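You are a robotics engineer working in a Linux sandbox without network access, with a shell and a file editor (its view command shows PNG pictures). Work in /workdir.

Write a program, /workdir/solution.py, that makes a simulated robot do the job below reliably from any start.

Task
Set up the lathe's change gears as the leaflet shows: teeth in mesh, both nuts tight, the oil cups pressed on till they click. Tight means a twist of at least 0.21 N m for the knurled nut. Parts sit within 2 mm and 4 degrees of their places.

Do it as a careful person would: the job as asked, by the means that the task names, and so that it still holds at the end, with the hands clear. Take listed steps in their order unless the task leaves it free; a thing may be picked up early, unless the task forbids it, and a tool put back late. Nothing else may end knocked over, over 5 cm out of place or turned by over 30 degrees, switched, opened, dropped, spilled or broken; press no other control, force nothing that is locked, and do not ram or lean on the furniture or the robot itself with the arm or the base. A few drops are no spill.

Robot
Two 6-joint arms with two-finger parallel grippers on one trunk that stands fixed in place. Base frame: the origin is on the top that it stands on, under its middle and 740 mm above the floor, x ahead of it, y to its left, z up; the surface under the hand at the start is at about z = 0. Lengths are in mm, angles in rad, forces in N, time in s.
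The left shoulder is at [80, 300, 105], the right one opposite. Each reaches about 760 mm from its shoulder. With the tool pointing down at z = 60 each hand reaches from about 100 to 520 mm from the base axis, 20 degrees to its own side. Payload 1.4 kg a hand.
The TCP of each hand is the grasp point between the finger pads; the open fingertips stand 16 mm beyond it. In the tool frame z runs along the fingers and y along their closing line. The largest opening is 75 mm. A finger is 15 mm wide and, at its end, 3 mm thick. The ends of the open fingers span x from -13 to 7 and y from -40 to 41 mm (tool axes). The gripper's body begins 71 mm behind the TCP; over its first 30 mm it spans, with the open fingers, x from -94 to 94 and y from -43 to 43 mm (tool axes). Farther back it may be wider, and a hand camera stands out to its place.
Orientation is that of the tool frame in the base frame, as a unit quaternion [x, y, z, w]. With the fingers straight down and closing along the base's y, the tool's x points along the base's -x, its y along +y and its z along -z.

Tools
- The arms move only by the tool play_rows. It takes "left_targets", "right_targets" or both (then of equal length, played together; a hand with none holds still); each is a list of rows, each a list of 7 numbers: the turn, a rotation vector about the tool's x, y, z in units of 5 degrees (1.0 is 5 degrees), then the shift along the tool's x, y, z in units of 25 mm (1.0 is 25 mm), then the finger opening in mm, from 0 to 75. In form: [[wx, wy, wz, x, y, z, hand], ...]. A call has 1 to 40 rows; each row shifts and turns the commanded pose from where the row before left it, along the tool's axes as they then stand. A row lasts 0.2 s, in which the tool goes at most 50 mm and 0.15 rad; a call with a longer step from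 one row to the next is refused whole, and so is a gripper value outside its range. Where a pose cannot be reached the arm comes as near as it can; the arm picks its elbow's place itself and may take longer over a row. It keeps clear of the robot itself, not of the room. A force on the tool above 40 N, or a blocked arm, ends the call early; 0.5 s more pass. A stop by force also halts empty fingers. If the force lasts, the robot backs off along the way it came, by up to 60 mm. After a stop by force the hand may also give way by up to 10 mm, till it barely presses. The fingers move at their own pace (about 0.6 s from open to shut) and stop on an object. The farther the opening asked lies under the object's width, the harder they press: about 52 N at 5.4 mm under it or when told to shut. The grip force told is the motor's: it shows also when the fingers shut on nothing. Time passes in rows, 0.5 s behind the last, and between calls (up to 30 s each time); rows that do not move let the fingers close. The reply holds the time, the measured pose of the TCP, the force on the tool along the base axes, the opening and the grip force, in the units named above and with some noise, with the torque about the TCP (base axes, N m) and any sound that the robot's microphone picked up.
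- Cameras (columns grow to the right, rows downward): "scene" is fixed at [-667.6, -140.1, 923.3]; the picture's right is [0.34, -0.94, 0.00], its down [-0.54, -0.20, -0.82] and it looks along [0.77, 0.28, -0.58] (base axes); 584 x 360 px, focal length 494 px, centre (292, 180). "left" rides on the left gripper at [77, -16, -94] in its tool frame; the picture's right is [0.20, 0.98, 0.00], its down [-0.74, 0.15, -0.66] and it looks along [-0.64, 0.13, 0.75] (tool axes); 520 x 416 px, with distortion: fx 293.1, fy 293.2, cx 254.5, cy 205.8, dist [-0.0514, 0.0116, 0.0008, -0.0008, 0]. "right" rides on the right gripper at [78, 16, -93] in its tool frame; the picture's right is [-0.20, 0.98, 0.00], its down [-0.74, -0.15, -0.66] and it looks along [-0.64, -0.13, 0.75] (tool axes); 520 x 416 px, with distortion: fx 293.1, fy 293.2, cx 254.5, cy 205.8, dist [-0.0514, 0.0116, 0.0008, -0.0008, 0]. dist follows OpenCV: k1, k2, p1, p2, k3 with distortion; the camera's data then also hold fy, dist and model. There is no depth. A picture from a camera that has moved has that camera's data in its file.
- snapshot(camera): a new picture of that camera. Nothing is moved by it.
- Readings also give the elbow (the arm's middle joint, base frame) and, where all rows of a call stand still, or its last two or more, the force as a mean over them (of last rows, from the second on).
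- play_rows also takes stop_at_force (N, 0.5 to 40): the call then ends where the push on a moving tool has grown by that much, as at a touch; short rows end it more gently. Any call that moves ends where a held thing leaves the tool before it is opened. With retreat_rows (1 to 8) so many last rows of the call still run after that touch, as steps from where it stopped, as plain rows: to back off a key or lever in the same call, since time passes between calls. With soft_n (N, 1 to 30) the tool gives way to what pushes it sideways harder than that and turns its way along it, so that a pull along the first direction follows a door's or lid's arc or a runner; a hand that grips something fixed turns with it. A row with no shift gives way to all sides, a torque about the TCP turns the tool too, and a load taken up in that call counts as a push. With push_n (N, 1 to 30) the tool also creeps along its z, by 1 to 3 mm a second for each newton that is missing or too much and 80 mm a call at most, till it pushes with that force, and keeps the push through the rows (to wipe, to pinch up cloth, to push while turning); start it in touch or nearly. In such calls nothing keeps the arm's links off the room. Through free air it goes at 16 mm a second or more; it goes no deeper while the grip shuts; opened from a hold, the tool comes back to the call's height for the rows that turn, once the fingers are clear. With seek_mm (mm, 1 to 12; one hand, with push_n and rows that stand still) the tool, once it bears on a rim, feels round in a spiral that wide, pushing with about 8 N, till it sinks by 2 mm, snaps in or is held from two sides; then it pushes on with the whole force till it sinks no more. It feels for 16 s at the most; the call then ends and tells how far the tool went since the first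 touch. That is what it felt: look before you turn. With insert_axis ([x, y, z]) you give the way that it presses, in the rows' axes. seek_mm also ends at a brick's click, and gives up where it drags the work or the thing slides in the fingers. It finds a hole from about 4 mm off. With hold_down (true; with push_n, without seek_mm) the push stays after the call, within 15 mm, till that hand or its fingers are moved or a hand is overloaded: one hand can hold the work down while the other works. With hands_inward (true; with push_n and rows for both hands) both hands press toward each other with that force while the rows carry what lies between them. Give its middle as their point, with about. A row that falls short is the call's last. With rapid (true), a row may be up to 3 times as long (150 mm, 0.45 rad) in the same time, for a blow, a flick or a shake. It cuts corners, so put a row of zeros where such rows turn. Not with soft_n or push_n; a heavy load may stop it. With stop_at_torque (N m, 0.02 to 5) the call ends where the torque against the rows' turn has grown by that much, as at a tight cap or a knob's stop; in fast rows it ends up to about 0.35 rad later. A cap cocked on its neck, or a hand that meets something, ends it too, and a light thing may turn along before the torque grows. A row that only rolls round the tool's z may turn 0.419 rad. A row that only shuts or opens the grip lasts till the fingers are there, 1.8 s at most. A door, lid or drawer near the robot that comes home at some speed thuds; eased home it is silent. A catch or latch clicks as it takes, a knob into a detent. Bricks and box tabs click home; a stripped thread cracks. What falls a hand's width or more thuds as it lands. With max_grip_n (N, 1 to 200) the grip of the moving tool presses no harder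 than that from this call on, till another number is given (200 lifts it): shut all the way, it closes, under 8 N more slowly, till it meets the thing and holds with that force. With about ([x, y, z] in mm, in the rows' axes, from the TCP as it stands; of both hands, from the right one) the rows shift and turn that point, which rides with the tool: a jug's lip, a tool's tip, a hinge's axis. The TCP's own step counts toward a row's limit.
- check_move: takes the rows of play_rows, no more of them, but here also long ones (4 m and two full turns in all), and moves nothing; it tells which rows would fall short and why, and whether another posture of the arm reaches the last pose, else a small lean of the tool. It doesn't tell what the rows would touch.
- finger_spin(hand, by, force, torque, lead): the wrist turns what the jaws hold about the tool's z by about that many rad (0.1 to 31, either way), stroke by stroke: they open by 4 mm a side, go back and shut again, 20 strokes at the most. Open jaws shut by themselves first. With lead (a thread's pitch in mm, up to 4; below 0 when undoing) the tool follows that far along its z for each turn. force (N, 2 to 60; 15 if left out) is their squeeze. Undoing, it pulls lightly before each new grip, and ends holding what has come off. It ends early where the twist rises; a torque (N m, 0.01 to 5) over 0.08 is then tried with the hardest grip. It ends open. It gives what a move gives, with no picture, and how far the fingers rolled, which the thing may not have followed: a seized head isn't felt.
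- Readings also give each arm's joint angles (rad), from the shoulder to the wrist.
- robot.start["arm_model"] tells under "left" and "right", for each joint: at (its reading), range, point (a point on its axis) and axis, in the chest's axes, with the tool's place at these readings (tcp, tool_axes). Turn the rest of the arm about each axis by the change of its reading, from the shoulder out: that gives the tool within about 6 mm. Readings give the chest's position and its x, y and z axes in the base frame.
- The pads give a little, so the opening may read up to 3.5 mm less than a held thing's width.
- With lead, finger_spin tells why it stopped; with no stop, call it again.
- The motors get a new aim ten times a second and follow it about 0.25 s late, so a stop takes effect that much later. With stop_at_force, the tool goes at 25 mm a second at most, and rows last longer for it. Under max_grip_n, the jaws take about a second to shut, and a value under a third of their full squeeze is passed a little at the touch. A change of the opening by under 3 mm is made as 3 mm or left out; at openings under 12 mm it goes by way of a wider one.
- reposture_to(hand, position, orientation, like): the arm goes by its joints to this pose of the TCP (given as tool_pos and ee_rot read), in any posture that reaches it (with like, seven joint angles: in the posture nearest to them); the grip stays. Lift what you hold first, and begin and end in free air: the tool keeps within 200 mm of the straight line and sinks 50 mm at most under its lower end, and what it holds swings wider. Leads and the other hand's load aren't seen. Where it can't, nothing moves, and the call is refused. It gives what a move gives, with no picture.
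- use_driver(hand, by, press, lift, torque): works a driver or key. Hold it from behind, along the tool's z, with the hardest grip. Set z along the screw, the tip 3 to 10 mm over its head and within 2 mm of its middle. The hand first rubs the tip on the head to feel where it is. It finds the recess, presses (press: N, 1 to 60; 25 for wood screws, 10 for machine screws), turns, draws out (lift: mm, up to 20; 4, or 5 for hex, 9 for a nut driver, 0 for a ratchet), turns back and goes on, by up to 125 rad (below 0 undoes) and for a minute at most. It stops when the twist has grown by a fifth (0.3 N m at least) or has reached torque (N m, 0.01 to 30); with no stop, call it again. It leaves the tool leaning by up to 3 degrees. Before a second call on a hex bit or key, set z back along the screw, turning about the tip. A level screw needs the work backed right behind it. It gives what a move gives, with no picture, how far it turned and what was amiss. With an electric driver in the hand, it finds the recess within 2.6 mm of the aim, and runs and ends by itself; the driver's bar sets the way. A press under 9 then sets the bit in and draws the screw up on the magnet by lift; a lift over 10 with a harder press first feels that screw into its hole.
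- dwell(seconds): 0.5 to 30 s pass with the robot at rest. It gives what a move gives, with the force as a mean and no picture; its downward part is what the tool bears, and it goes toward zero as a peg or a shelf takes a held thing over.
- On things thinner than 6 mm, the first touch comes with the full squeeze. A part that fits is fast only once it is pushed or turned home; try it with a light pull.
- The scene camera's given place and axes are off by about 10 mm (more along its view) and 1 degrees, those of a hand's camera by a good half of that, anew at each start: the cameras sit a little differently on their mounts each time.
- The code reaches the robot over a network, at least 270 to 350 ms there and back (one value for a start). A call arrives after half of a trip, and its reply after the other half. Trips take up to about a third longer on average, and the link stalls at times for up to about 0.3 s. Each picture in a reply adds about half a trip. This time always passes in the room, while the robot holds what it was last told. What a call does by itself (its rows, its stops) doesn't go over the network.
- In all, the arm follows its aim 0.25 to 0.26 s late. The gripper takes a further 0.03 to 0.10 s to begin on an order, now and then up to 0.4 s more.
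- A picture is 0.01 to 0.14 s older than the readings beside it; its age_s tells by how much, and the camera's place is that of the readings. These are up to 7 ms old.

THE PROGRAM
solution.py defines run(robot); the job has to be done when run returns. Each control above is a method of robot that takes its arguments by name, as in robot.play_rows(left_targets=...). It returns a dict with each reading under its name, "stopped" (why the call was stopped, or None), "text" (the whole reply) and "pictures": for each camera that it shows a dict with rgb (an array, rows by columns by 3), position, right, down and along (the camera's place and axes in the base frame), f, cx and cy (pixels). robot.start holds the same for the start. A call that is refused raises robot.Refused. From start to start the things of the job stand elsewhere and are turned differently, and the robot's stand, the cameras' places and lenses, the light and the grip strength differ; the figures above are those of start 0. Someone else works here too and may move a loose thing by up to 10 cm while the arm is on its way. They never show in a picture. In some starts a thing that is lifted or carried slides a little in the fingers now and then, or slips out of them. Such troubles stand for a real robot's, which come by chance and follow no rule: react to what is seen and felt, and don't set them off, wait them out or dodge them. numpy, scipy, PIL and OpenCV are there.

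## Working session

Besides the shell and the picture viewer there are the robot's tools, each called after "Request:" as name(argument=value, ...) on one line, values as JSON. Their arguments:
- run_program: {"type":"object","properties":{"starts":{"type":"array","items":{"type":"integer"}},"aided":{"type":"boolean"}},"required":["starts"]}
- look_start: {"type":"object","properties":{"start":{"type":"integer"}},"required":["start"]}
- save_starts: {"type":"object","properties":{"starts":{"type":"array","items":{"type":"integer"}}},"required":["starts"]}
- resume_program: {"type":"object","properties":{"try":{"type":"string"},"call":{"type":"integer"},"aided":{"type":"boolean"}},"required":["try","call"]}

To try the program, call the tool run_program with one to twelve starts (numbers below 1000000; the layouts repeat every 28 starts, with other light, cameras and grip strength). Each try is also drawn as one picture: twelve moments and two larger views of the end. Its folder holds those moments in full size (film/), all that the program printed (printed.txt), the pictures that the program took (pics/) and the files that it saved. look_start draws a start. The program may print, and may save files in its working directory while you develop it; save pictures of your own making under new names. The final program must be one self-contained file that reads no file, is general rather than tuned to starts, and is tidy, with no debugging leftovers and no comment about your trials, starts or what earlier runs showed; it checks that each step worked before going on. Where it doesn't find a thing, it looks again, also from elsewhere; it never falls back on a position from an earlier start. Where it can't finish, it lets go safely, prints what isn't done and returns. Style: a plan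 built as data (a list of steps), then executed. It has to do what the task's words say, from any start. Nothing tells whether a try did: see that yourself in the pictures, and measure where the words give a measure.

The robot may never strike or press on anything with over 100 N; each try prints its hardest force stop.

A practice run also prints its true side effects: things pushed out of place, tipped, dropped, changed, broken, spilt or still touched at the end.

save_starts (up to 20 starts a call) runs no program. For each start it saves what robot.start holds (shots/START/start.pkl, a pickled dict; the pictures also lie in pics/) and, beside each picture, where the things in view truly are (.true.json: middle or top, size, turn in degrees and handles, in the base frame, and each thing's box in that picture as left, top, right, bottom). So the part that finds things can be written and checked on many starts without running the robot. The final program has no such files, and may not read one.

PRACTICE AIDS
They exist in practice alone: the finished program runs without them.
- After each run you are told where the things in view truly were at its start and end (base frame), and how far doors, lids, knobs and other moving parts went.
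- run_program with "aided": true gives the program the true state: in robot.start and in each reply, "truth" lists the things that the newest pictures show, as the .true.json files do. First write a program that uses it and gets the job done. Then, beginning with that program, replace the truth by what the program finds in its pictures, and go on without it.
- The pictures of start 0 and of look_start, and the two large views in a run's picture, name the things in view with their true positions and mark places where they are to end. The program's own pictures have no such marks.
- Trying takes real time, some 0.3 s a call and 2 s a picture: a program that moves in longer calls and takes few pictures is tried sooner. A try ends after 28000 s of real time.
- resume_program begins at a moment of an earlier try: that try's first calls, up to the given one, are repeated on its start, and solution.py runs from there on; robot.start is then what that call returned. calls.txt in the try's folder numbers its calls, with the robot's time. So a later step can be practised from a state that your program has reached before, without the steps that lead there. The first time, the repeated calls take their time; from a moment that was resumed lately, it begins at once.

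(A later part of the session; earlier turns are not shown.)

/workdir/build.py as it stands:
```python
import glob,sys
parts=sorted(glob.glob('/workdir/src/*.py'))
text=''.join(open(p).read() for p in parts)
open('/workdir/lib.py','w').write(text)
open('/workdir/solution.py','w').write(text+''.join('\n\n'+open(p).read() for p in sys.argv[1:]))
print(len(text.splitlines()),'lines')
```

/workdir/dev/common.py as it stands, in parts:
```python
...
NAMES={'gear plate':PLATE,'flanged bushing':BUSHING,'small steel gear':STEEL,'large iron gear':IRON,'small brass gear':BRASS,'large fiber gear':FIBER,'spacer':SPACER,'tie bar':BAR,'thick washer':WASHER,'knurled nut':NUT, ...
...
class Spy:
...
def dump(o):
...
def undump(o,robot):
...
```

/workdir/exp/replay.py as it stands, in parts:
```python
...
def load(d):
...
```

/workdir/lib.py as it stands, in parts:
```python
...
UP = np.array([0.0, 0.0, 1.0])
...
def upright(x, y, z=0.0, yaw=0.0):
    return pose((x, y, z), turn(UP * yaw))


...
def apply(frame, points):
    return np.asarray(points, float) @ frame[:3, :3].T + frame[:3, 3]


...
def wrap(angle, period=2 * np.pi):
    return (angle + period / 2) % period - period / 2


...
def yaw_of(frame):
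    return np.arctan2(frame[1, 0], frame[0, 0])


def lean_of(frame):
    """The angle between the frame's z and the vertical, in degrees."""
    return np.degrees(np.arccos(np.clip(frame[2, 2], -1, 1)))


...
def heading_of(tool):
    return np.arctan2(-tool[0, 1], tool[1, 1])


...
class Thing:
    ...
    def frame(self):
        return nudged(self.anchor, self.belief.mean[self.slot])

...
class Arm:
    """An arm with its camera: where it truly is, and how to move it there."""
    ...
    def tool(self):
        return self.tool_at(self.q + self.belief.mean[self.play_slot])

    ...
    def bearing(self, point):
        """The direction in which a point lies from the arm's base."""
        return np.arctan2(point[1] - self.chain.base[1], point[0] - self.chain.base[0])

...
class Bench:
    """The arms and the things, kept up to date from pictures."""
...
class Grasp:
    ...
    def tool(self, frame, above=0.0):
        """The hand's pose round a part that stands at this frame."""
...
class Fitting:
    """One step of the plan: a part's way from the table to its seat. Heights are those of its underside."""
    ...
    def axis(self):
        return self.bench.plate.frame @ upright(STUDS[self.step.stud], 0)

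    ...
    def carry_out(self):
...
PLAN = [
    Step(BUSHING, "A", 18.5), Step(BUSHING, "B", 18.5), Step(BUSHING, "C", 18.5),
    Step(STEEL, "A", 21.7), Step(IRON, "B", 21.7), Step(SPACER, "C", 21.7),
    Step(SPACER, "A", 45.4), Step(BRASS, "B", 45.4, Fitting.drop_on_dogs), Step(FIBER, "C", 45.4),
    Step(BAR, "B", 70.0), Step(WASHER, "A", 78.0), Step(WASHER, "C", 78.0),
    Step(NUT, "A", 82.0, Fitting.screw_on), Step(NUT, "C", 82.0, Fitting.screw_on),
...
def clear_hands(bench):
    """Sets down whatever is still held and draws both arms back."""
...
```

```bash
cd /workdir
cat > dev/t4.py <<'E'
import os,sys,traceback
RESUME=None
LOGF=open('log.txt','w');SPY=[None];BENCH=[None];RECS=[];DEPTH=[0]
def now(): 
    return SPY[0].log[-1][2].get('time',0) if SPY[0].log else 0
def log(*a):
    print(f'{SPY[0].n:4d} {now():6.1f}','  '*DEPTH[0],*a,file=LOGF,flush=True)
def truth():
    for e in SPY[0].log[::-1]:
        if e[2].get('truth'): return e[2]['truth']
    return []
def near_truth(kind,frame):
    c=apply(frame,UP*kind.height/2);T=[t for t in truth() if NAMES.get(t['name']) is kind]
    if not T: return ''
    t=min(T,key=lambda t:np.linalg.norm(np.array(t['centre'])-c));return f"err {c-np.array(t['centre'])}"
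def wrapf(owner,name,before=None,after=None,quiet=False):
    f=getattr(owner,name) if owner else globals()[name]
    @functools.wraps(f)
    def g(*a,**k):
        if not quiet: log(name,before(*a,**k) if before else '')
        DEPTH[0]+=not quiet
        try: r=f(*a,**k)
        except Failure as e: DEPTH[0]-=not quiet;log(name,'FAILS',e);raise
        DEPTH[0]-=not quiet
        if after: log(name,'->',after(r,*a,**k))
        return r
    if owner: setattr(owner,name,g)
    else: globals()[name]=g
    return g
def tilt_of(t): return np.arctan2(t[2,0],-t[2,2])
def armtext(a):
    t=a.tool;r=a.reply;return f"{a.side[0]} {t[:3,3]} h{wrap(heading_of(t)-a.bearing(t[:3,3])):.2f} t{tilt_of(t):.2f} gap {a.gap:.1f} F{np.array(r[a.side+'_wrist_force'])} tz {r[a.side+'_torque'][2]:.2f}"
def fittext(f):
    p=f.place;return f"h {f.height:.1f} xy {p[:2,3]} lean {lean_of(p):.1f} yaw {yaw_of(p):.2f} push {f.arm.push}"
def held_text(a): return f"in_hand {a.in_hand[:3,3]} tilt {np.arctan2(-a.in_hand[0,2],-a.in_hand[2,2]):.3f} side {a.in_hand[1,2]:.3f}"
def patch():
    play=Arm.play
    def p(s,path,**k):
        try: play(s,path,**k)
        finally: log('.',len(path),k or '',armtext(s),s.reply['stopped'] or '',*[l for l in s.reply['text'].splitlines() if l.startswith('heard')])
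    Arm.play=p
    look=Bench.look
    def l(s,arm):
        pic=look(s,arm);RECS.append(dict(n=SPY[0].n,side=arm and arm.side,rgb=pic.rgb,camera=pic.camera.copy(),clear=np.packbits(pic.clear),wood=pic.wood,focal=pic.focal,centre=pic.centre,dist=pic.dist,truth=SPY[0].log[-1][2].get('truth'),bench=pickle.dumps(dump(s))));log('look',len(RECS)-1);return pic
    Bench.look=l
    fb=fit_best
    def fit(pic,kind,*a,**k):
        r=fb(pic,kind,*a,**k);log('fit',kind.name,f'q {r.quality:.2f} n {r.count}',r.frame[:3,3],f'lean {lean_of(r.frame):.1f}');return r
    globals()['fit_best']=fit
    wrapf(Bench,'measure_part',after=lambda r,b,a,p,t:f"{r} {t.frame[:3,3]} {near_truth(t.kind,t.frame)}",quiet=True)
    wrapf(Bench,'measure_held',after=lambda r,b,a,p:f"{r} {held_text(a)} {near_truth(a.held.kind,a.tool@a.in_hand)}",quiet=True)
    wrapf(Bench,'review',after=lambda r,b,p:' '.join(f"{t.kind.name[:4]}({t.frame[0,3]:.0f},{t.frame[1,3]:.0f}){t.trust:.1f}" for t in r),quiet=True)
    wrapf(Bench,'height_on_stud',after=lambda r,*a:r,quiet=True)
    wrapf(Arm,'settle',after=lambda r,*a:f'{r:.2f}',quiet=True)
    wrapf(Router,'travel',after=lambda r,*a,**k:r,quiet=True)
    for n in('survey','find_plate','practise','rest','search','fetch','lift','let_go','set_down','clear_hands'): wrapf(None,n)
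    wrapf(None,'approach',after=lambda r,*a:f"{r[1].arm.side} tilt {r[1].tilt} spare {r[1].spare}")
    wrapf(None,'take_hold',after=lambda r,a,*k:held_text(a))
    for n in('descend','stir'): wrapf(Fitting,n,after=lambda r,f,*a,**k:f"{np.round(a,1)} {k or ''} {fittext(f)}",quiet=True)
    for n in('line_up','lower','tighten','take_again'): wrapf(Fitting,n,after=lambda r,f,*a:f"{r} {fittext(f)}")
    wrapf(Fitting,'inspect',after=lambda r,f:f"{f.found_at} seat {f.seat} {near_truth(f.kind,f.axis@upright(0,0,f.seat))}")
    co=Fitting.carry_out
    def c(f):
        pickle.dump(dump(f.bench),open(f'ck_{SPY[0].n}.pkl','wb'));log('=====',f.kind.name,f.step.stud,f'real {time.time()-T0:.0f} cpu {time.process_time():.0f}');co(f)
    Fitting.carry_out=c
    def pr(*a): log('PRINT',*a);__builtins__['print'](SPY[0].n,*a) if isinstance(__builtins__,dict) else __builtins__.print(SPY[0].n,*a)
    return pr
_print=print
def log(*a):
    _print(f'{SPY[0].n:4d} {now():6.1f}','  '*DEPTH[0],*a,file=LOGF,flush=True)
_run=run;T0=time.time()
def run(robot):
    global print,survey,Bench
    globals()['CAP']=DEVCAP
    SPY[0]=spy=Spy(robot,RESUME[1] if RESUME else 0);patch()
    def print(*a): log('PRINT',*a);_print(spy.n,*a)
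    try:
        if RESUME:
            b=undump(pickle.load(open(f'/workdir/runs/{RESUME[0]}/ck_{RESUME[1]}.pkl','rb')),spy);to_do=PLAN[len(b.fitted):][:DEVSTEPS]
            try:
                for s in to_do: Fitting(b,s).carry_out()
            except Failure as e: print('Giving up',e)
            clear_hands(b)
        else:
            del PLAN[DEVSTEPS:];_run(spy)
    except SystemExit as e: print('exit',e)
    except Exception: print(traceback.format_exc())
    finally:
        log('end',f'real {time.time()-T0:.0f} cpu {time.process_time():.0f}');pickle.dump(RECS,open('recs.pkl','wb'));pickle.dump(spy.log,open('calls.pkl','wb'))
E
cat > dev/cfg.py <<'E'
DEVCAP=260;DEVSTEPS=17
E
python build.py dev/common.py dev/t4.py dev/cfg.py && python -c "import solution"; rm -f log.txt
```

```text
1949 lines
```

Request:
run_program(starts=[1], aided=true)

```text
start 1: the program ran to its end; ended at 500 s after 260 calls; force stops 0; side effects: cg wheel is still touched; picture: runs/043_start1/film.png
truly, at the start (base frame, mm): gear plate middle [373.0, 145.0, 53.0], turned -136.0 degrees; flanged bushing middle [698.0, 240.0, 26.0], turned 18.0 degrees; flanged bushing middle [488.0, 394.0, 26.0], turned 90.0 degrees; flanged bushing middle [332.0, 235.0, 26.0], turned -139.0 degrees; small steel gear middle [380.0, 431.0, 12.0], turned -176.0 degrees; large iron gear middle [218.0, 14.0, 14.0], turned -133.0 degrees; small brass gear middle [524.0, 455.0, 12.0], turned -97.0 degrees; large fiber gear middle [576.0, 257.0, 12.0], turned 66.0 degrees; spacer middle [160.0, -152.0, 12.0], turned -51.0 degrees; spacer middle [268.0, -72.0, 12.0], turned 105.0 degrees; tie bar middle [479.0, 115.0, 19.0], turned -135.0 degrees; knurled nut middle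 [268.0, 287.0, 7.0], turned -116.0 degrees; knurled nut middle [116.0, 201.0, 7.0], turned 177.0 degrees; oil cup middle [433.0, 311.0, 9.0], turned 85.0 degrees; oil cup middle [280.0, 176.0, 9.0], turned -20.0 degrees; oil cup middle [185.0, 191.0, 9.0], turned -174.0 degrees
truly, at the end (base frame, mm): gear plate middle [373.0, 145.0, 53.0], turned -136.0 degrees; flanged bushing middle [333.0, 106.0, 44.0], turned -30.0 degrees; flanged bushing middle [378.0, 150.0, 44.0], turned 55.0 degrees; flanged bushing middle [423.0, 194.0, 44.0], turned -164.0 degrees; small steel gear middle [424.0, 194.0, 35.0], turned 136.0 degrees; large iron gear middle [378.0, 150.0, 77.0], turned -97.0 degrees; small brass gear middle [524.0, 455.0, 12.0], turned -97.0 degrees; large fiber gear middle [576.0, 257.0, 12.0], turned 66.0 degrees; spacer middle [160.0, -152.0, 12.0], turned -51.0 degrees; spacer middle [268.0, -72.0, 12.0], turned 105.0 degrees; tie bar middle [479.0, 115.0, 19.0], turned -135.0 degrees; thick washer middle [391.0, 26.0, 17.0], turned -135.0 degrees; thick washer middle [350.0, -11.0, 17.0], turned -127.0 degrees; knurled nut middle [268.0, 287.0, 7.0], turned -116.0 degrees; knurled nut middle [116.0, 201.0, 7.0], turned 177.0 degrees; oil cup middle [433.0, 311.0, 9.0], turned 85.0 degrees
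173 Trouble: the steel gear sticks 33 mm above its seat.
199 Trouble: the steel gear sticks 25 mm above its seat.
260 exit call cap
```

```bash
cd /workdir && cut -c1-190 runs/043_start1/log.txt | sed -n 1,330p
```

```text
   0    0.0  survey 
   0    0.0    find_plate 
   0    0.0      rest 
   1    3.0        . 10  l [208.7 297.7 162.2] h-0.00 t-0.11 gap 0.0 F[1.2 0.8 1.8] tz 0.05 
   1    3.0        travel -> True
   1    3.0      rest 
   2    5.3        . 6  r [ 208.4 -298.   160.9] h0.01 t-0.10 gap 0.0 F[2.8 0.2 2.3] tz -0.02 
   2    5.3        travel -> True
   3    0.0      look 0
   4    0.0      look 1
   5    0.0      look 2
   5    0.0      practise 
   6    9.6        . 7  l [338.  177.3 175.9] h-0.01 t-0.22 gap 0.0 F[-4.3  1.9 -3.6] tz -0.02 
   6    9.6        travel -> True
   7    0.0        look 3
   7    0.0        fit gear plate q 0.84 n 409 [372.9 147.4  -1.2] lean 0.7
   8   12.6        . 5  l [342.4 139.4 156.6] h0.75 t-0.21 gap 0.0 F[-4.2  3.4 -3.7] tz -0.02 
   8   12.6        travel -> True
   9    0.0        look 4
   9    0.0        fit gear plate q 0.81 n 356 [375.4 144.9   0.5] lean 0.7
  10   16.3        . 11  l [357.6 174.8 157.3] h-0.73 t-0.21 gap 0.0 F[-4.4  0.9 -2.4] tz 0.02 
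  10   16.3        travel -> True
  11    0.0        look 5
  11    0.0        fit gear plate q 0.80 n 417 [371.  146.1  -0.7] lean 0.3
  12   19.4        . 8  l [348.3 158.4 141.5] h-0.00 t-0.22 gap 0.0 F[ 5.  -1.8  2.3] tz -0.08 
  12   19.4        travel -> True
  13    0.0        look 6
  13    0.0        fit gear plate q 0.82 n 398 [372.1 144.5   0.3] lean 0.1
  14   23.7    . 14  l [157.8 385.1 156. ] h-0.01 t-0.03 gap 0.0 F[2.  0.9 2.3] tz -0.01 
  14   23.7    travel -> True
  15    0.0    look 7
  15    0.0    fit gear plate q 0.00 n 0 [371.6 144.7  -0. ] lean 0.0
  16   26.1    . 5  l [189.6 312.5 154.6] h0.00 t-0.02 gap 0.0 F[-1.3  0.5 -2. ] tz -0.03 
  16   26.1    travel -> True
  17    0.0    look 8
  17    0.0    fit gear plate q 0.86 n 339 [370.7 147.3  -3.6] lean 0.6
  18   28.6    . 5  l [173.4 238.6 155.1] h-0.01 t-0.02 gap 0.0 F[-2.2  1.3 -1.9] tz -0.04 
  18   28.6    travel -> True
  19    0.0    look 9
  19    0.0    fit gear plate q 0.87 n 159 [369.5 144.2  -1.2] lean 0.2
  20   31.1    . 5  l [119.5 184.3 156.2] h-0.00 t-0.03 gap 0.0 F[ 1.5 -1.8  2.5] tz -0.02 
  20   31.1    travel -> True
  21    0.0    look 10
  21    0.0    fit gear plate q 0.85 n 447 [369.3 142.   -0.3] lean 0.4
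  22   33.6    . 5  l [ 43.3 172.5 156. ] h-0.00 t-0.18 gap 0.0 F[-0.3 -2.6  3. ] tz 0.05 
  22   33.6    travel -> True
  23    0.0    look 11
  23    0.0    fit gear plate q 0.90 n 40 [368.4 142.9  -1.6] lean 0.4
  24   36.0    . 4  l [-16.5 196.7 156.3] h0.01 t-0.18 gap 0.0 F[ 0.4 -2.4  1.3] tz -0.03 
  24   36.0    travel -> True
  25    0.0    look 12
  25    0.0    fit gear plate q 0.00 n 0 [370.6 143.9  -0. ] lean 0.0
  25    0.0    review -> wash(351,-14)0.8 oil (431,311)0.7 fibe(575,260)0.6 wash(393,26)0.7 tie (474,115)0.6 bush(693,243)0.3
  25    0.0    review -> wash(392,26)1.4 oil (430,310)1.5 bush(330,234)0.6 stee(377,432)0.4 bush(482,393)0.4 bras(520,458)0.3 knur(266,293)0.3 tie (484,117)0.9
  25    0.0    review -> spac(269,-75)0.7 wash(392,26)1.5 wash(351,-11)1.4 tie (477,113)1.5 iron(216,7)0.4
  25    0.0    review -> oil (431,311)1.5 wash(351,-13)1.5 fibe(574,259)1.2 wash(392,26)1.5 tie (476,115)1.5 bush(692,243)0.6
  25    0.0    review -> oil (431,311)1.5 bras(506,457)0.7 bush(473,397)0.9 stee(371,434)0.9 knur(261,291)0.8
  25    0.0    review -> fibe(574,259)1.5 oil (278,175)0.7 bush(330,234)1.3 oil (431,311)1.5 oil (184,190)0.6 knur(268,286)1.3
  25    0.0    review -> oil (431,311)1.5 spac(265,-75)1.3 oil (278,175)1.4 oil (184,191)1.3 bras(523,454)1.2 iron(216,12)1.0 bush(330,234)1.5 wash(392,26)1.5 stee(383,432)1.5 knur(267,287)1
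  25    0.0    review -> oil (278,175)1.5 oil (184,191)1.5 bush(330,234)1.5 spac(157,-154)0.5 wash(392,26)1.5 knur(267,287)1.5 tie (476,115)1.5 knur(115,200)0.4 wash(199,20)0.2
  25    0.0    review -> spac(153,-160)1.0 spac(262,-74)1.5 wash(351,-13)1.5 iron(215,10)1.0 oil (181,190)1.5
  25    0.0    review -> spac(154,-150)1.4 stee(-332,-137)0.1
  25    0.0  ===== bushing A real 39 cpu 11
  25    0.0  fetch 
  25    0.0    approach 
  25    0.0      search 
  26   50.5      . 21  l [321.6 237.8  94.5] h0.01 t-0.21 gap 41.3 F[ 0.4 -0.1  2. ] tz 0.00 
  26   50.5      travel -> True
  27    0.0      look 13
  27    0.0      fit gear plate q 0.87 n 303 [371.8 144.9  -0.3] lean 0.0
  27    0.0      review -> oil (432,310)1.5 bras(521,454)1.5 fibe(579,254)1.5 bush(330,235)1.5 oil (279,176)1.5 bush(695,239)0.9 bush(478,388)1.5
  27    0.0      fit bushing q 0.76 n 100 [330.3 234.9   0.3] lean 0.0
  27    0.0      measure_part -> True [330.4 234.9   0. ] err [-1.6 -0.1 -0.6]
  27    0.0    approach -> left tilt 0.22 spare 24
  27    0.0    take_hold 
  28   52.7      . 2  l [327.  235.3  74. ] h-0.00 t-0.22 gap 41.3 F[0.2 0.5 2.1] tz 0.06 
  29   54.4      . 4  l [328.3 234.9  48.1] h-0.00 t-0.22 gap 41.3 F[-0.3  0.8  0.5] tz 0.06 
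  30   55.4      . 1  l [329.9 235.6  45.1] h-0.01 t-0.23 gap 41.3 F[-0.2 -0.9  1.5] tz 0.06 
  31   56.5      . 1  l [329.8 234.7  44.3] h-0.01 t-0.23 gap 41.3 F[ 0.  -0.5  2.6] tz 0.02 
  31   56.5      settle -> 1.34
  32   57.9      . 1 {'max_grip_n': 200} l [329.7 234.3  44.3] h-0.01 t-0.23 gap 16.8 F[0.1 0.5 3.5] tz 0.02 
  32   57.9    take_hold -> in_hand [ 9.6  0.  43.2] tilt 0.230 side -0.001
  32   57.9    lift 
  33   59.4      . 3  l [330.8 233.9  67.4] h-0.01 t-0.24 gap 16.8 F[ 0.6  0.2 -2.2] tz 0.04 
  33   59.4  line_up 
  34   62.3    . 9  l [419.2 194.5 160.2] h0.00 t-0.22 gap 16.8 F[-4.9  1.6 -3.3] tz -0.04 
  34   62.3    travel -> True
  35    0.0    look 14
  35    0.0    fit bushing q 0.68 n 79 [420.2 193.9 116.2] lean 0.6
  35    0.0    fit bushing q 0.70 n 79 [420.2 194.  116.1] lean 0.5
  35    0.0    measure_held -> True in_hand [ 8.8  0.2 43.6] tilt 0.213 side -0.001 err [-2.  -2.   0.6]
  35    0.0    fit gear plate q 0.80 n 200 [370.4 142.9  -0.1] lean 0.1
  36   64.7    . 3  l [420.5 194.1 157.4] h0.00 t-0.22 gap 16.8 F[0.2 0.5 0.8] tz -0.03 
  37   65.7    . 1  l [420.9 193.3 155.4] h0.00 t-0.22 gap 16.8 F[-1.1  0.2  0. ] tz 0.02 
  37   65.7    settle -> 0.89
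  37   65.7  line_up -> None h 111.0 xy [-0.  -0.4] lean 0.3 yaw 2.34 push 0.0
  37   65.7  lower 
  38   67.0    . 2  l [420.7 193.6 146.8] h0.00 t-0.21 gap 16.8 F[0.8 0.9 1.6] tz 0.05 
  38   67.0    descend -> [103.   0.]  h 102.5 xy [ 0. -1.] lean 0.2 yaw 2.34 push 0.0
  39   68.1    . 1  l [419.6 193.8 136.6] h0.00 t-0.20 gap 16.8 F[ 5.4 -1.8  1. ] tz 0.04 
  39   68.1    descend -> [94.5  0. ]  h 92.2 xy [ 1.  -2.3] lean 0.8 yaw 2.34 push 0.0
  40   69.7    . 4  l [421.1 193.3 118.4] h-0.00 t-0.20 gap 16.8 F[ 5.  -1.1  1.2] tz 0.05 
  40   69.7    descend -> [78.2  0. ]  h 74.0 xy [ 0.2 -0.9] lean 0.8 yaw 2.34 push 0.0
  41   71.4    . 4  l [421.7 192.8 100.6] h-0.00 t-0.20 gap 16.8 F[ 6.2 -1.   1.2] tz 0.02 
  41   71.4    descend -> [60.  0.]  h 56.2 xy [-0.1 -0. ] lean 0.6 yaw 2.34 push 0.0
  42   73.0    . 4  l [421.3 192.9  86.5] h-0.00 t-0.21 gap 16.8 F[ 6.1 -0.9  0.3] tz 0.05 
  42   73.0    descend -> [42.2  0. ]  h 42.2 xy [0.1 0. ] lean 0.2 yaw 2.33 push 0.0
  43   74.9    . 5  l [421.2 193.1  74.1] h-0.00 t-0.21 gap 16.8 F[-0.1  0.4  0.9] tz -0.02 
  43   74.9    descend -> [28.2  0. ]  h 29.8 xy [-0.2 -0.3] lean 0.1 yaw 2.34 push 0.0
  44   76.4    . 3  l [421.1 193.1  63.5] h-0.00 t-0.21 gap 16.8 F[ 0.5 -0.4  1.8] tz -0.05 
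  44   76.4    descend -> [15.8  0. ]  h 19.2 xy [-0.2 -0.3] lean 0.2 yaw 2.34 push 0.0
  44   76.4  lower -> None h 19.2 xy [-0.2 -0.3] lean 0.2 yaw 2.34 push 0.0
  45   78.0  . 4  l [420.6 192.5  62.2] h-0.00 t-0.21 gap 16.8 F[ 2.   0.3 11.3] tz -0.02 
  45   78.0  descend -> [16.2] {'push': 6} h 19.1 xy [ 0.8 -0.1] lean 0.2 yaw 2.33 push 6
  45   78.0  let_go 
  46   79.3    . 1  l [415.8 193.6  47.4] h0.00 t-0.17 gap 31.7 F[-0.9  0.1  0.9] tz 0.00 
  46   79.3    lift 
  47   81.0      . 4  l [410.8 194.8  77.3] h0.00 t-0.13 gap 31.7 F[-0.6  1.2 -2.5] tz -0.02 
  47   81.0  lift 
  48   82.8    . 5  l [412.  194.9 139.8] h-0.00 t-0.13 gap 31.7 F[-6.1  1.8 -3. ] tz -0.01 
  48   82.8  inspect 
  49    0.0    look 15
  49    0.0    fit gear plate q 0.72 n 269 [370.1 143.4   0. ] lean 0.1
  49    0.0    height_on_stud -> 17.102710167401266
  49    0.0  inspect -> 17.102710167401266 seat 18.5 err [-1.3 -1.4 -0.2]
  49    0.0  ===== bushing B real 87 cpu 13
  49    0.0  fetch 
  49    0.0    approach 
  49    0.0      search 
  50   86.8      . 11  l [470.1 386.7  87.3] h0.01 t-0.19 gap 41.8 F[6.7 1.8 1.2] tz -0.05 
  50   86.8      travel -> True
  51    0.0      look 16
  51    0.0      fit gear plate q 0.00 n 0 [370.7 143.8  -0. ] lean 0.0
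  51    0.0      review -> fibe(575,258)1.5 bush(487,393)1.5 bush(707,235)1.4 oil (527,439)0.4
  51    0.0      fit bushing q 0.84 n 100 [486.3 392.8   1.3] lean 0.2
  51    0.0      measure_part -> True [486.2 392.6   0. ] err [-1.8 -1.4 -0.6]
  51    0.0    approach -> left tilt 0.22 spare 24
  51    0.0    take_hold 
  52   89.1      . 2  l [483.1 391.6  77.4] h-0.01 t-0.22 gap 41.8 F[-5.8 -1.4 -0.8] tz 0.04 
  53   91.0      . 5  l [483.8 391.9  50.6] h-0.01 t-0.23 gap 41.8 F[-0.5  0.9  1.8] tz -0.01 
  54   92.0      . 1  l [485.3 392.2  46.9] h-0.01 t-0.23 gap 41.8 F[0.1 0.2 2.6] tz 0.02 
  55   93.1      . 1  l [485.5 392.1  42.6] h-0.01 t-0.22 gap 41.8 F[-1.6 -0.4  1. ] tz -0.01 
  55   93.1      settle -> 0.97
  56   94.4      . 1 {'max_grip_n': 200} l [485.4 392.4  42.5] h-0.01 t-0.22 gap 17.0 F[-0.7 -0.4  0.9] tz 0.03 
  56   94.4    take_hold -> in_hand [ 8.6 -0.1 41.6] tilt 0.224 side 0.004
  56   94.4    lift 
  57   95.8      . 3  l [484.8 391.3  62.2] h-0.01 t-0.21 gap 17.0 F[-1.7 -1.  -2.6] tz -0.03 
  57   95.8  line_up 
  58   99.9    . 15  l [376.  145.7 156. ] h-0.01 t-0.21 gap 16.8 F[ 5.4 -3.4  1.7] tz 0.02 
  58   99.9    travel -> True
  59    0.0    look 17
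  59    0.0    fit bushing q 0.71 n 79 [374.8 146.1 112.9] lean 1.3
  59    0.0    fit bushing q 0.78 n 80 [373.  146.5 114.2] lean 1.2
  59    0.0    measure_held -> True in_hand [ 9.8  0.1 41. ] tilt 0.229 side -0.001 err [-2.7 -0.1  1.3]
  59    0.0    fit gear plate q 0.73 n 324 [371.  144.1   0.3] lean 0.2
  60  102.4    . 4  l [374.8 148.9 137.2] h0.00 t-0.22 gap 16.8 F[ 5.6 -3.   2. ] tz -0.04 
  61  103.5    . 1  l [376.7 148.3 137.1] h0.01 t-0.23 gap 16.8 F[ 4.9 -2.6  2.3] tz -0.02 
  61  103.5    settle -> 0.94
  61  103.5  line_up -> None h 95.0 xy [0.5 0.8] lean 0.1 yaw 1.74 push 0.0
  61  103.5  lower 
  62  104.7    . 2  l [376.3 149.2 129.2] h0.00 t-0.23 gap 16.8 F[ 5.8 -3.   1.5] tz 0.04 
  62  104.7    descend -> [87.  0.]  h 87.1 xy [ 0.1 -0.3] lean 0.2 yaw 1.74 push 0.0
  63  106.2    . 3  l [375.7 149.6 117.5] h-0.00 t-0.23 gap 16.8 F[ 3.4 -2.5  1.4] tz 0.06 
  63  106.2    descend -> [73.1  0. ]  h 75.4 xy [ 0.4 -1. ] lean 0.2 yaw 1.73 push 0.0
  64  108.1    . 5  l [375.5 150.6 104.9] h-0.01 t-0.22 gap 16.8 F[0.5 1.  2. ] tz 0.01 
  64  108.1    descend -> [61.4  0. ]  h 62.8 xy [-0.2 -2. ] lean 0.3 yaw 1.73 push 0.0
  65  109.5    . 3  l [374.8 149.   94.1] h0.00 t-0.23 gap 16.8 F[0.4 1.2 1.5] tz -0.02 
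  65  109.5    descend -> [48.8  0. ]  h 51.9 xy [ 1.3 -1.1] lean 0.1 yaw 1.73 push 0.0
  66  111.0    . 3  l [375.3 150.1  83.7] h0.00 t-0.23 gap 16.8 F[ 0.3 -0.1  2.1] tz -0.02 
  66  111.0    descend -> [37.9  0. ]  h 41.6 xy [ 0.2 -1.5] lean 0.1 yaw 1.74 push 0.0
  67  112.5    . 3  l [374.6 149.   75.6] h0.01 t-0.23 gap 16.8 F[0. 1. 2.] tz -0.04 
  67  112.5    descend -> [27.6  0. ]  h 33.5 xy [ 1.5 -1.1] lean 0.3 yaw 1.74 push 0.0
  68  113.7    . 2  l [375.4 150.2  66.9] h0.00 t-0.24 gap 16.8 F[-1.   0.8  2.2] tz -0.01 
  68  113.7    descend -> [19.5  0. ]  h 24.8 xy [-0.1 -1.3] lean 0.4 yaw 1.74 push 0.0
  69  115.0    . 2  l [374.7 149.1  64.9] h0.00 t-0.24 gap 16.8 F[ 0.6 -0.3  3.9] tz 0.00 
  69  115.0    descend -> [15.5  0. ]  h 22.8 xy [ 1.2 -0.9] lean 0.5 yaw 1.74 push 0.0
  70  118.5    . 13  l [375.6 150.7  63.7] h0.00 t-0.22 gap 16.8 F[ 0.4  0.5 -2.1] tz -0.03 
  70  118.5    stir -> [1.2 2. ]  h 22.0 xy [-0.4 -2.1] lean 0.4 yaw 1.74 push 2
  71  120.4    . 5  l [374.8 148.5  60.9] h0.01 t-0.23 gap 16.8 F[ 3.1 -0.4  6.8] tz 0.03 
  71  120.4    descend -> [15.5  2. ]  h 19.2 xy [ 1.7 -0.9] lean 0.2 yaw 1.74 push 2
  71  120.4  lower -> None h 19.2 xy [ 1.7 -0.9] lean 0.2 yaw 1.74 push 2
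  72  121.6  . 2  l [375.2 150.   60.4] h0.00 t-0.22 gap 16.8 F[ 0.5 -0.7  8.6] tz 0.09 
  72  121.6  descend -> [16.2] {'push': 6} h 19.5 xy [ 0.4 -1.8] lean 0.3 yaw 1.74 push 6
  72  121.6  let_go 
  73  122.9    . 1  l [373.7 150.   52. ] h0.00 t-0.21 gap 31.9 F[0.1 0.9 1.9] tz 0.05 
  73  122.9    lift 
  74  124.5      . 4  l [371.2 151.7  82. ] h-0.00 t-0.18 gap 31.9 F[ 0.7 -0.9 -2.9] tz 0.07 
  74  124.5  lift 
  75  126.4    . 5  l [373.  151.  137.7] h-0.00 t-0.18 gap 31.9 F[-4.3  1.2 -1.7] tz 0.05 
  75  126.4  inspect 
  76    0.0    look 18
  76    0.0    fit gear plate q 0.74 n 359 [371.2 144.5  -0. ] lean 0.2
  76    0.0    height_on_stud -> 17.52160182727433
  76    0.0  inspect -> 17.52160182727433 seat 18.5 err [-1.6 -0.7 -0.2]
  76    0.0  ===== bushing C real 138 cpu 14
  76    0.0  fetch 
  76    0.0    approach 
  76    0.0      search 
  77  130.8      . 13  l [686.9 226.3  83.1] h0.31 t-0.79 gap 42.0 F[-9.9  1.7 -2.3] tz -0.09 
  77  130.8      travel -> True
  78    0.0      look 19
  78    0.0      fit gear plate q 0.00 n 0 [370.9 144.   -0. ] lean 0.1
  78    0.0      review -> bush(694,240)1.5
  78    0.0      fit bushing q 0.63 n 100 [692.  239.2   2. ] lean 0.2
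  78    0.0      measure_part -> True [691.3 239.3   0. ] err [-6.7 -0.7 -0.6]
  78    0.0      search 
  79  133.3      . 1  l [664.7 232.6  57.5] h0.31 t-0.72 gap 42.0 F[10.  -2.2 -0.6] tz -0.08 
  79  133.3      travel -> True
  80    0.0      look 20
  80    0.0      fit gear plate q 0.00 n 0 [371.  144.   -0.1] lean 0.1
  80    0.0      review -> bush(692,240)1.5
  80    0.0      fit bushing q 0.63 n 100 [691.  239.5   1.7] lean 0.1
  80    0.0      measure_part -> True [690.8 239.6   0. ] err [-7.2 -0.4 -0.6]
  80    0.0    approach -> left tilt 0.8 spare 24
  80    0.0    take_hold 
  81  135.7      . 2  l [684.3 236.2  87.9] h0.31 t-0.83 gap 42.0 F[-9.4  1.3 -1.5] tz -0.02 
  82  138.0      . 7  l [688.4 236.   50.8] h0.30 t-0.82 gap 42.0 F[0.3 0.3 3. ] tz 0.02 
  83  139.0      . 1  l [688.8 237.   45.7] h0.30 t-0.82 gap 42.0 F[-4.  -0.3  1.1] tz -0.03 
  84  140.3      . 2  l [685.7 236.8  40.2] h0.30 t-0.80 gap 42.0 F[ 5.  -1.5  0.9] tz 0.03 
  85  141.4      . 1  l [684.3 237.9  37.5] h0.30 t-0.80 gap 42.0 F[ 7.4 -1.5  1.3] tz 0.02 
  86  142.6      . 2  l [684.5 238.3  38.2] h0.30 t-0.80 gap 42.0 F[-6.7  0.8 -1.5] tz -0.03 
  87  143.7      . 1  l [684.8 238.4  39. ] h0.30 t-0.80 gap 42.0 F[-6.4  0.4 -2.5] tz -0.05 
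  87  143.7      settle -> 1.60
  88  144.9      . 1 {'max_grip_n': 200} l [684.8 238.7  39.3] h0.30 t-0.80 gap 17.0 F[-1.7  1.1  0.3] tz 0.01 
  88  144.9    take_hold -> in_hand [23.8 -0.1 31.8] tilt 0.797 side 0.002
  88  144.9    lift 
  89  146.0      . 1  l [687.9 238.2  63.9] h0.30 t-0.81 gap 17.0 F[-8.5  1.4 -1.9] tz -0.04 
  89  146.0    set_down 
  90  152.3      . 26  l [355.8 294.5  54.2] h-0.00 t-0.74 gap 17.0 F[-0.4 -1.2  2.1] tz 0.04 
  90  152.3      travel -> True
  91    0.0      look 21
  91    0.0      fit gear plate q 0.63 n 118 [370.3 145.2  -0.4] lean 0.1
  91    0.0      review -> fibe(575,258)1.5 bras(515,447)1.0 bush(403,202)0.3 oil (557,486)0.3 wash(388,441)0.3 oil (573,471)0.2
  91    0.0      fit bushing q 0.63 n 57 [366.4 293.2  17.8] lean 0.4
  91    0.0      fit bushing q 0.78 n 78 [373.2 293.5  18.1] lean 2.7
  91    0.0      measure_held -> True in_hand [18.5  0.1 36.6] tilt 0.708 side 0.000 err [-1.  -0.5  0.5]
  92  155.0      . 2  l [358.6 294.9  41.4] h-0.01 t-0.70 gap 17.0 F[-4.7 -2.  -2.5] tz 0.10 
  93  156.3      . 2  l [362.  294.1  46. ] h-0.00 t-0.71 gap 17.0 F[-0.6  0.5 -4. ] tz -0.04 
  93  156.3      settle -> 0.69
  94  158.9      . 9  l [365.  294.7  40.2] h0.00 t-0.72 gap 17.0 F[-0.9  0.8  3.4] tz -0.02 
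  94  158.9      let_go 
  95  160.2        . 1  l [364.7 294.7  38.8] h0.00 t-0.71 gap 31.9 F[ 0.4 -0.4  2. ] tz 0.00 
  95  160.2        lift 
  96  162.1          . 5  l [364.1 294.4  80.8] h0.00 t-0.70 gap 31.9 F[ 0.2  0.8 -2.8] tz -0.03 
  96  162.1    approach 
  96  162.1      search 
  97  164.2      . 6  l [370.8 294.   88.2] h0.00 t-0.22 gap 42.0 F[-3.4  0.4 -2.1] tz -0.06 
  97  164.2      travel -> True
  98    0.0      look 22
  98    0.0      fit gear plate q 0.82 n 136 [370.9 144.1  -0.8] lean 0.1
  98    0.0      review -> bras(521,454)1.5 oil (431,310)1.5 stee(380,432)1.1 bush(373,293)1.5
  98    0.0      fit bushing q 0.81 n 100 [372.7 293.4   0.4] lean 0.1
  98    0.0      measure_part -> True [372.9 293.3   0. ] err [-2.1 -0.7 -0.6]
  98    0.0    approach -> left tilt 0.22 spare 24
  98    0.0    take_hold 
  99  166.8      . 2  l [367.7 292.9  69.5] h0.00 t-0.20 gap 42.0 F[0.9 0.5 2.6] tz -0.02 
 100  168.4      . 4  l [370.6 294.1  45.1] h0.00 t-0.22 gap 42.0 F[0.3 0.1 2.8] tz -0.01 
 101  169.5      . 1  l [372.4 292.8  42.6] h0.01 t-0.22 gap 42.0 F[0.4 0.4 2.4] tz -0.04 
 101  169.5      settle -> 1.35
 102  170.8      . 1 {'max_grip_n': 200} l [372.8 292.8  42.5] h0.01 t-0.22 gap 16.8 F[0.1 1.  3.3] tz -0.01 
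 102  170.8    take_hold -> in_hand [ 9.4  0.1 41.4] tilt 0.225 side -0.002
 102  170.8    lift 
 103  172.2      . 3  l [373.3 292.8  61.5] h0.01 t-0.22 gap 16.8 F[ 0.2  0.  -3.4] tz -0.02 
 103  172.2  line_up 
 104  175.6    . 12  l [331.2 105.  157.9] h0.00 t-0.22 gap 16.8 F[-5.2  2.  -3.1] tz 0.04 
 104  175.6    travel -> True
 105    0.0    look 23
 105    0.0    fit bushing q 0.78 n 79 [331.8 103.1 114.8] lean 0.8
 105    0.0    measure_held -> True in_hand [ 8.4  0.3 42.2] tilt 0.205 side -0.008 err [-1.5 -0.7  0.2]
 105    0.0    fit gear plate q 0.75 n 319 [370.8 143.5  -0.2] lean 0.3
 106  177.7    . 3  l [332.3 106.  153.6] h-0.00 t-0.21 gap 16.8 F[-0.6 -0.7  2.2] tz 0.03 
 107  178.7    . 1  l [332.  106.1 151.7] h-0.00 t-0.20 gap 16.8 F[ 0.3 -0.8  1.9] tz 0.04 
 108  180.0    . 2  l [329.1 106.2 152.1] h-0.00 t-0.20 gap 16.8 F[2.  0.1 0.1] tz 0.01 
 109  181.3    . 2  l [330.4 107.1 152.2] h-0.00 t-0.20 gap 16.8 F[ 1.7 -1.7 -0.1] tz 0.02 
 109  181.3    settle -> 0.97
 109  181.3  line_up -> None h 109.2 xy [-0.3 -1.2] lean 0.5 yaw 1.77 push 0.0
 109  181.3  lower 
 110  182.5    . 2  l [331.6 106.3 145. ] h-0.00 t-0.20 gap 16.8 F[ 3.1 -2.   1.5] tz 0.00 
 110  182.5    descend -> [101.2   0. ]  h 101.9 xy [-0.4  0.4] lean 0.3 yaw 1.77 push 0.0
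 111  183.8    . 2  l [331.1 105.4 137.3] h-0.00 t-0.20 gap 16.8 F[ 3.9 -1.8  1.9] tz -0.03 
 111  183.8    descend -> [93.9  0. ]  h 94.3 xy [0.5 0.5] lean 0.4 yaw 1.77 push 0.0
 112  185.2    . 3  l [331.3 106.5 121.5] h-0.00 t-0.19 gap 16.8 F[ 4.1 -3.4  0.6] tz 0.00 
 112  185.2    descend -> [80.3  0. ]  h 78.5 xy [-0.3 -0.3] lean 0.7 yaw 1.77 push 0.0
 113  186.9    . 4  l [330.9 105.4 106.7] h-0.00 t-0.19 gap 16.8 F[ 3.1 -2.   1.5] tz -0.04 
 113  186.9    descend -> [64.5  0. ]  h 63.7 xy [0.5 0.2] lean 0.6 yaw 1.77 push 0.0
 114  188.6    . 4  l [331.5 106.9  93.7] h-0.00 t-0.20 gap 16.8 F[ 2.9 -2.9  1.3] tz 0.02 
 114  188.6    descend -> [49.7  0. ]  h 50.7 xy [-1.1 -0.4] lean 0.5 yaw 1.77 push 0.0
 115  190.0    . 3  l [329.9 105.7  84.7] h0.00 t-0.20 gap 16.8 F[ 2.6 -2.6  4. ] tz -0.02 
 115  190.0    descend -> [36.7  0. ]  h 41.7 xy [ 0.9 -0.3] lean 0.1 yaw 1.77 push 0.0
 116  191.7    . 4  l [331.  106.9  74.9] h-0.00 t-0.21 gap 16.8 F[-2.2  0.9  3.3] tz -0.03 
 116  191.7    descend -> [27.7  0. ]  h 31.8 xy [-0.8 -0.2] lean 0.3 yaw 1.77 push 0.0
 117  193.2    . 3  l [330.2 105.7  64.3] h-0.00 t-0.21 gap 16.8 F[-0.1  0.4  3.5] tz -0.04 
 117  193.2    descend -> [17.8  0. ]  h 21.2 xy [0.6 0.1] lean 0.2 yaw 1.77 push 0.0
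 118  194.2    . 1  l [330.8 106.8  64.2] h-0.00 t-0.21 gap 16.8 F[-1.   0.8  4.4] tz 0.00 
 118  194.2    descend -> [15.5  0. ]  h 21.1 xy [-0.5 -0.3] lean 0.1 yaw 1.77 push 0.0
 119  197.7    . 13  l [330.9 106.7  64.5] h0.00 t-0.21 gap 16.8 F[-3.4  2.2 -3.1] tz -0.05 
 119  197.7    stir -> [1.2 2. ]  h 21.8 xy [-0.5 -0.1] lean 0.2 yaw 1.77 push 2
 120  199.6    . 5  l [329.8 105.5  61.2] h0.00 t-0.21 gap 16.8 F[0.1 1.2 4.8] tz -0.04 
 120  199.6    descend -> [15.5  2. ]  h 18.5 xy [ 1.1 -0.1] lean 0.0 yaw 1.77 push 2
 120  199.6  lower -> None h 18.5 xy [ 1.1 -0.1] lean 0.0 yaw 1.77 push 2
 121  200.9  . 2  l [330.8 106.9  60.7] h0.00 t-0.20 gap 16.8 F[-0.5  0.2  9. ] tz 0.03 
 121  200.9  descend -> [15.5] {'push': 6} h 18.8 xy [-0.5 -0.6] lean 0.1 yaw 1.78 push 6
 121  200.9  let_go 
 122  202.2    . 1  l [326.1 110.1  47.5] h0.00 t-0.17 gap 31.7 F[-1.3  0.3  1.3] tz -0.03 
 122  202.2    lift 
 123  203.8      . 4  l [325.2 111.3  81.4] h0.00 t-0.13 gap 31.7 F[-1.1  1.  -1.9] tz 0.00 
 123  203.8  lift 
 124  205.7    . 5  l [326.7 110.7 135. ] h0.00 t-0.13 gap 31.7 F[-3.1  1.  -2.8] tz -0.01 
 124  205.7  inspect 
 125    0.0    look 24
 125    0.0    fit gear plate q 0.70 n 357 [371.1 144.7  -0.1] lean 0.3
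 125    0.0    height_on_stud -> 17.36891575206898
 125    0.0  inspect -> 17.36891575206898 seat 18.5 err [-0.9 -0.1 -0.1]
 125    0.0  ===== steel gear A real 235 cpu 18
 125    0.0  fetch 
 125    0.0    approach 
 125    0.0      search 
 126  210.5      . 16  l [366.7 429.8  62.5] h0.01 t-0.20 gap 53.8 F[0.3 0.5 2.1] tz -0.04 
 126  210.5      travel -> True
 127    0.0      look 25
 127    0.0      fit gear plate q 0.00 n 0 [371.  144.2  -0.1] lean 0.1
 127    0.0      review -> stee(379,432)1.5 oil (537,468)0.3 oil (507,465)0.3
 127    0.0      fit steel gear q 0.83 n 111 [378.4 430.9  -0.2] lean 0.1
 127    0.0      measure_part -> True [378.5 431.   -0. ] err [-1.5  0.  -0.2]
 127    0.0    approach -> left tilt 0.22 spare 24
 127    0.0    take_hold 
 128  212.9      . 2  l [371.  429.7  41.6] h0.00 t-0.21 gap 53.8 F[0.  0.2 1.4] tz 0.03 
 129  214.2      . 2  l [372.9 430.   31.7] h0.00 t-0.21 gap 53.8 F[0.1 0.3 2.6] tz 0.06 
 130  215.4      . 2  l [375.2 430.5  30.7] h-0.00 t-0.22 gap 53.8 F[-2.2 -1.4  1. ] tz 0.08 
 131  216.5      . 1  l [375.3 430.5  30.7] h-0.00 t-0.22 gap 53.8 F[-1.5 -0.6  1.4] tz 0.06 
```

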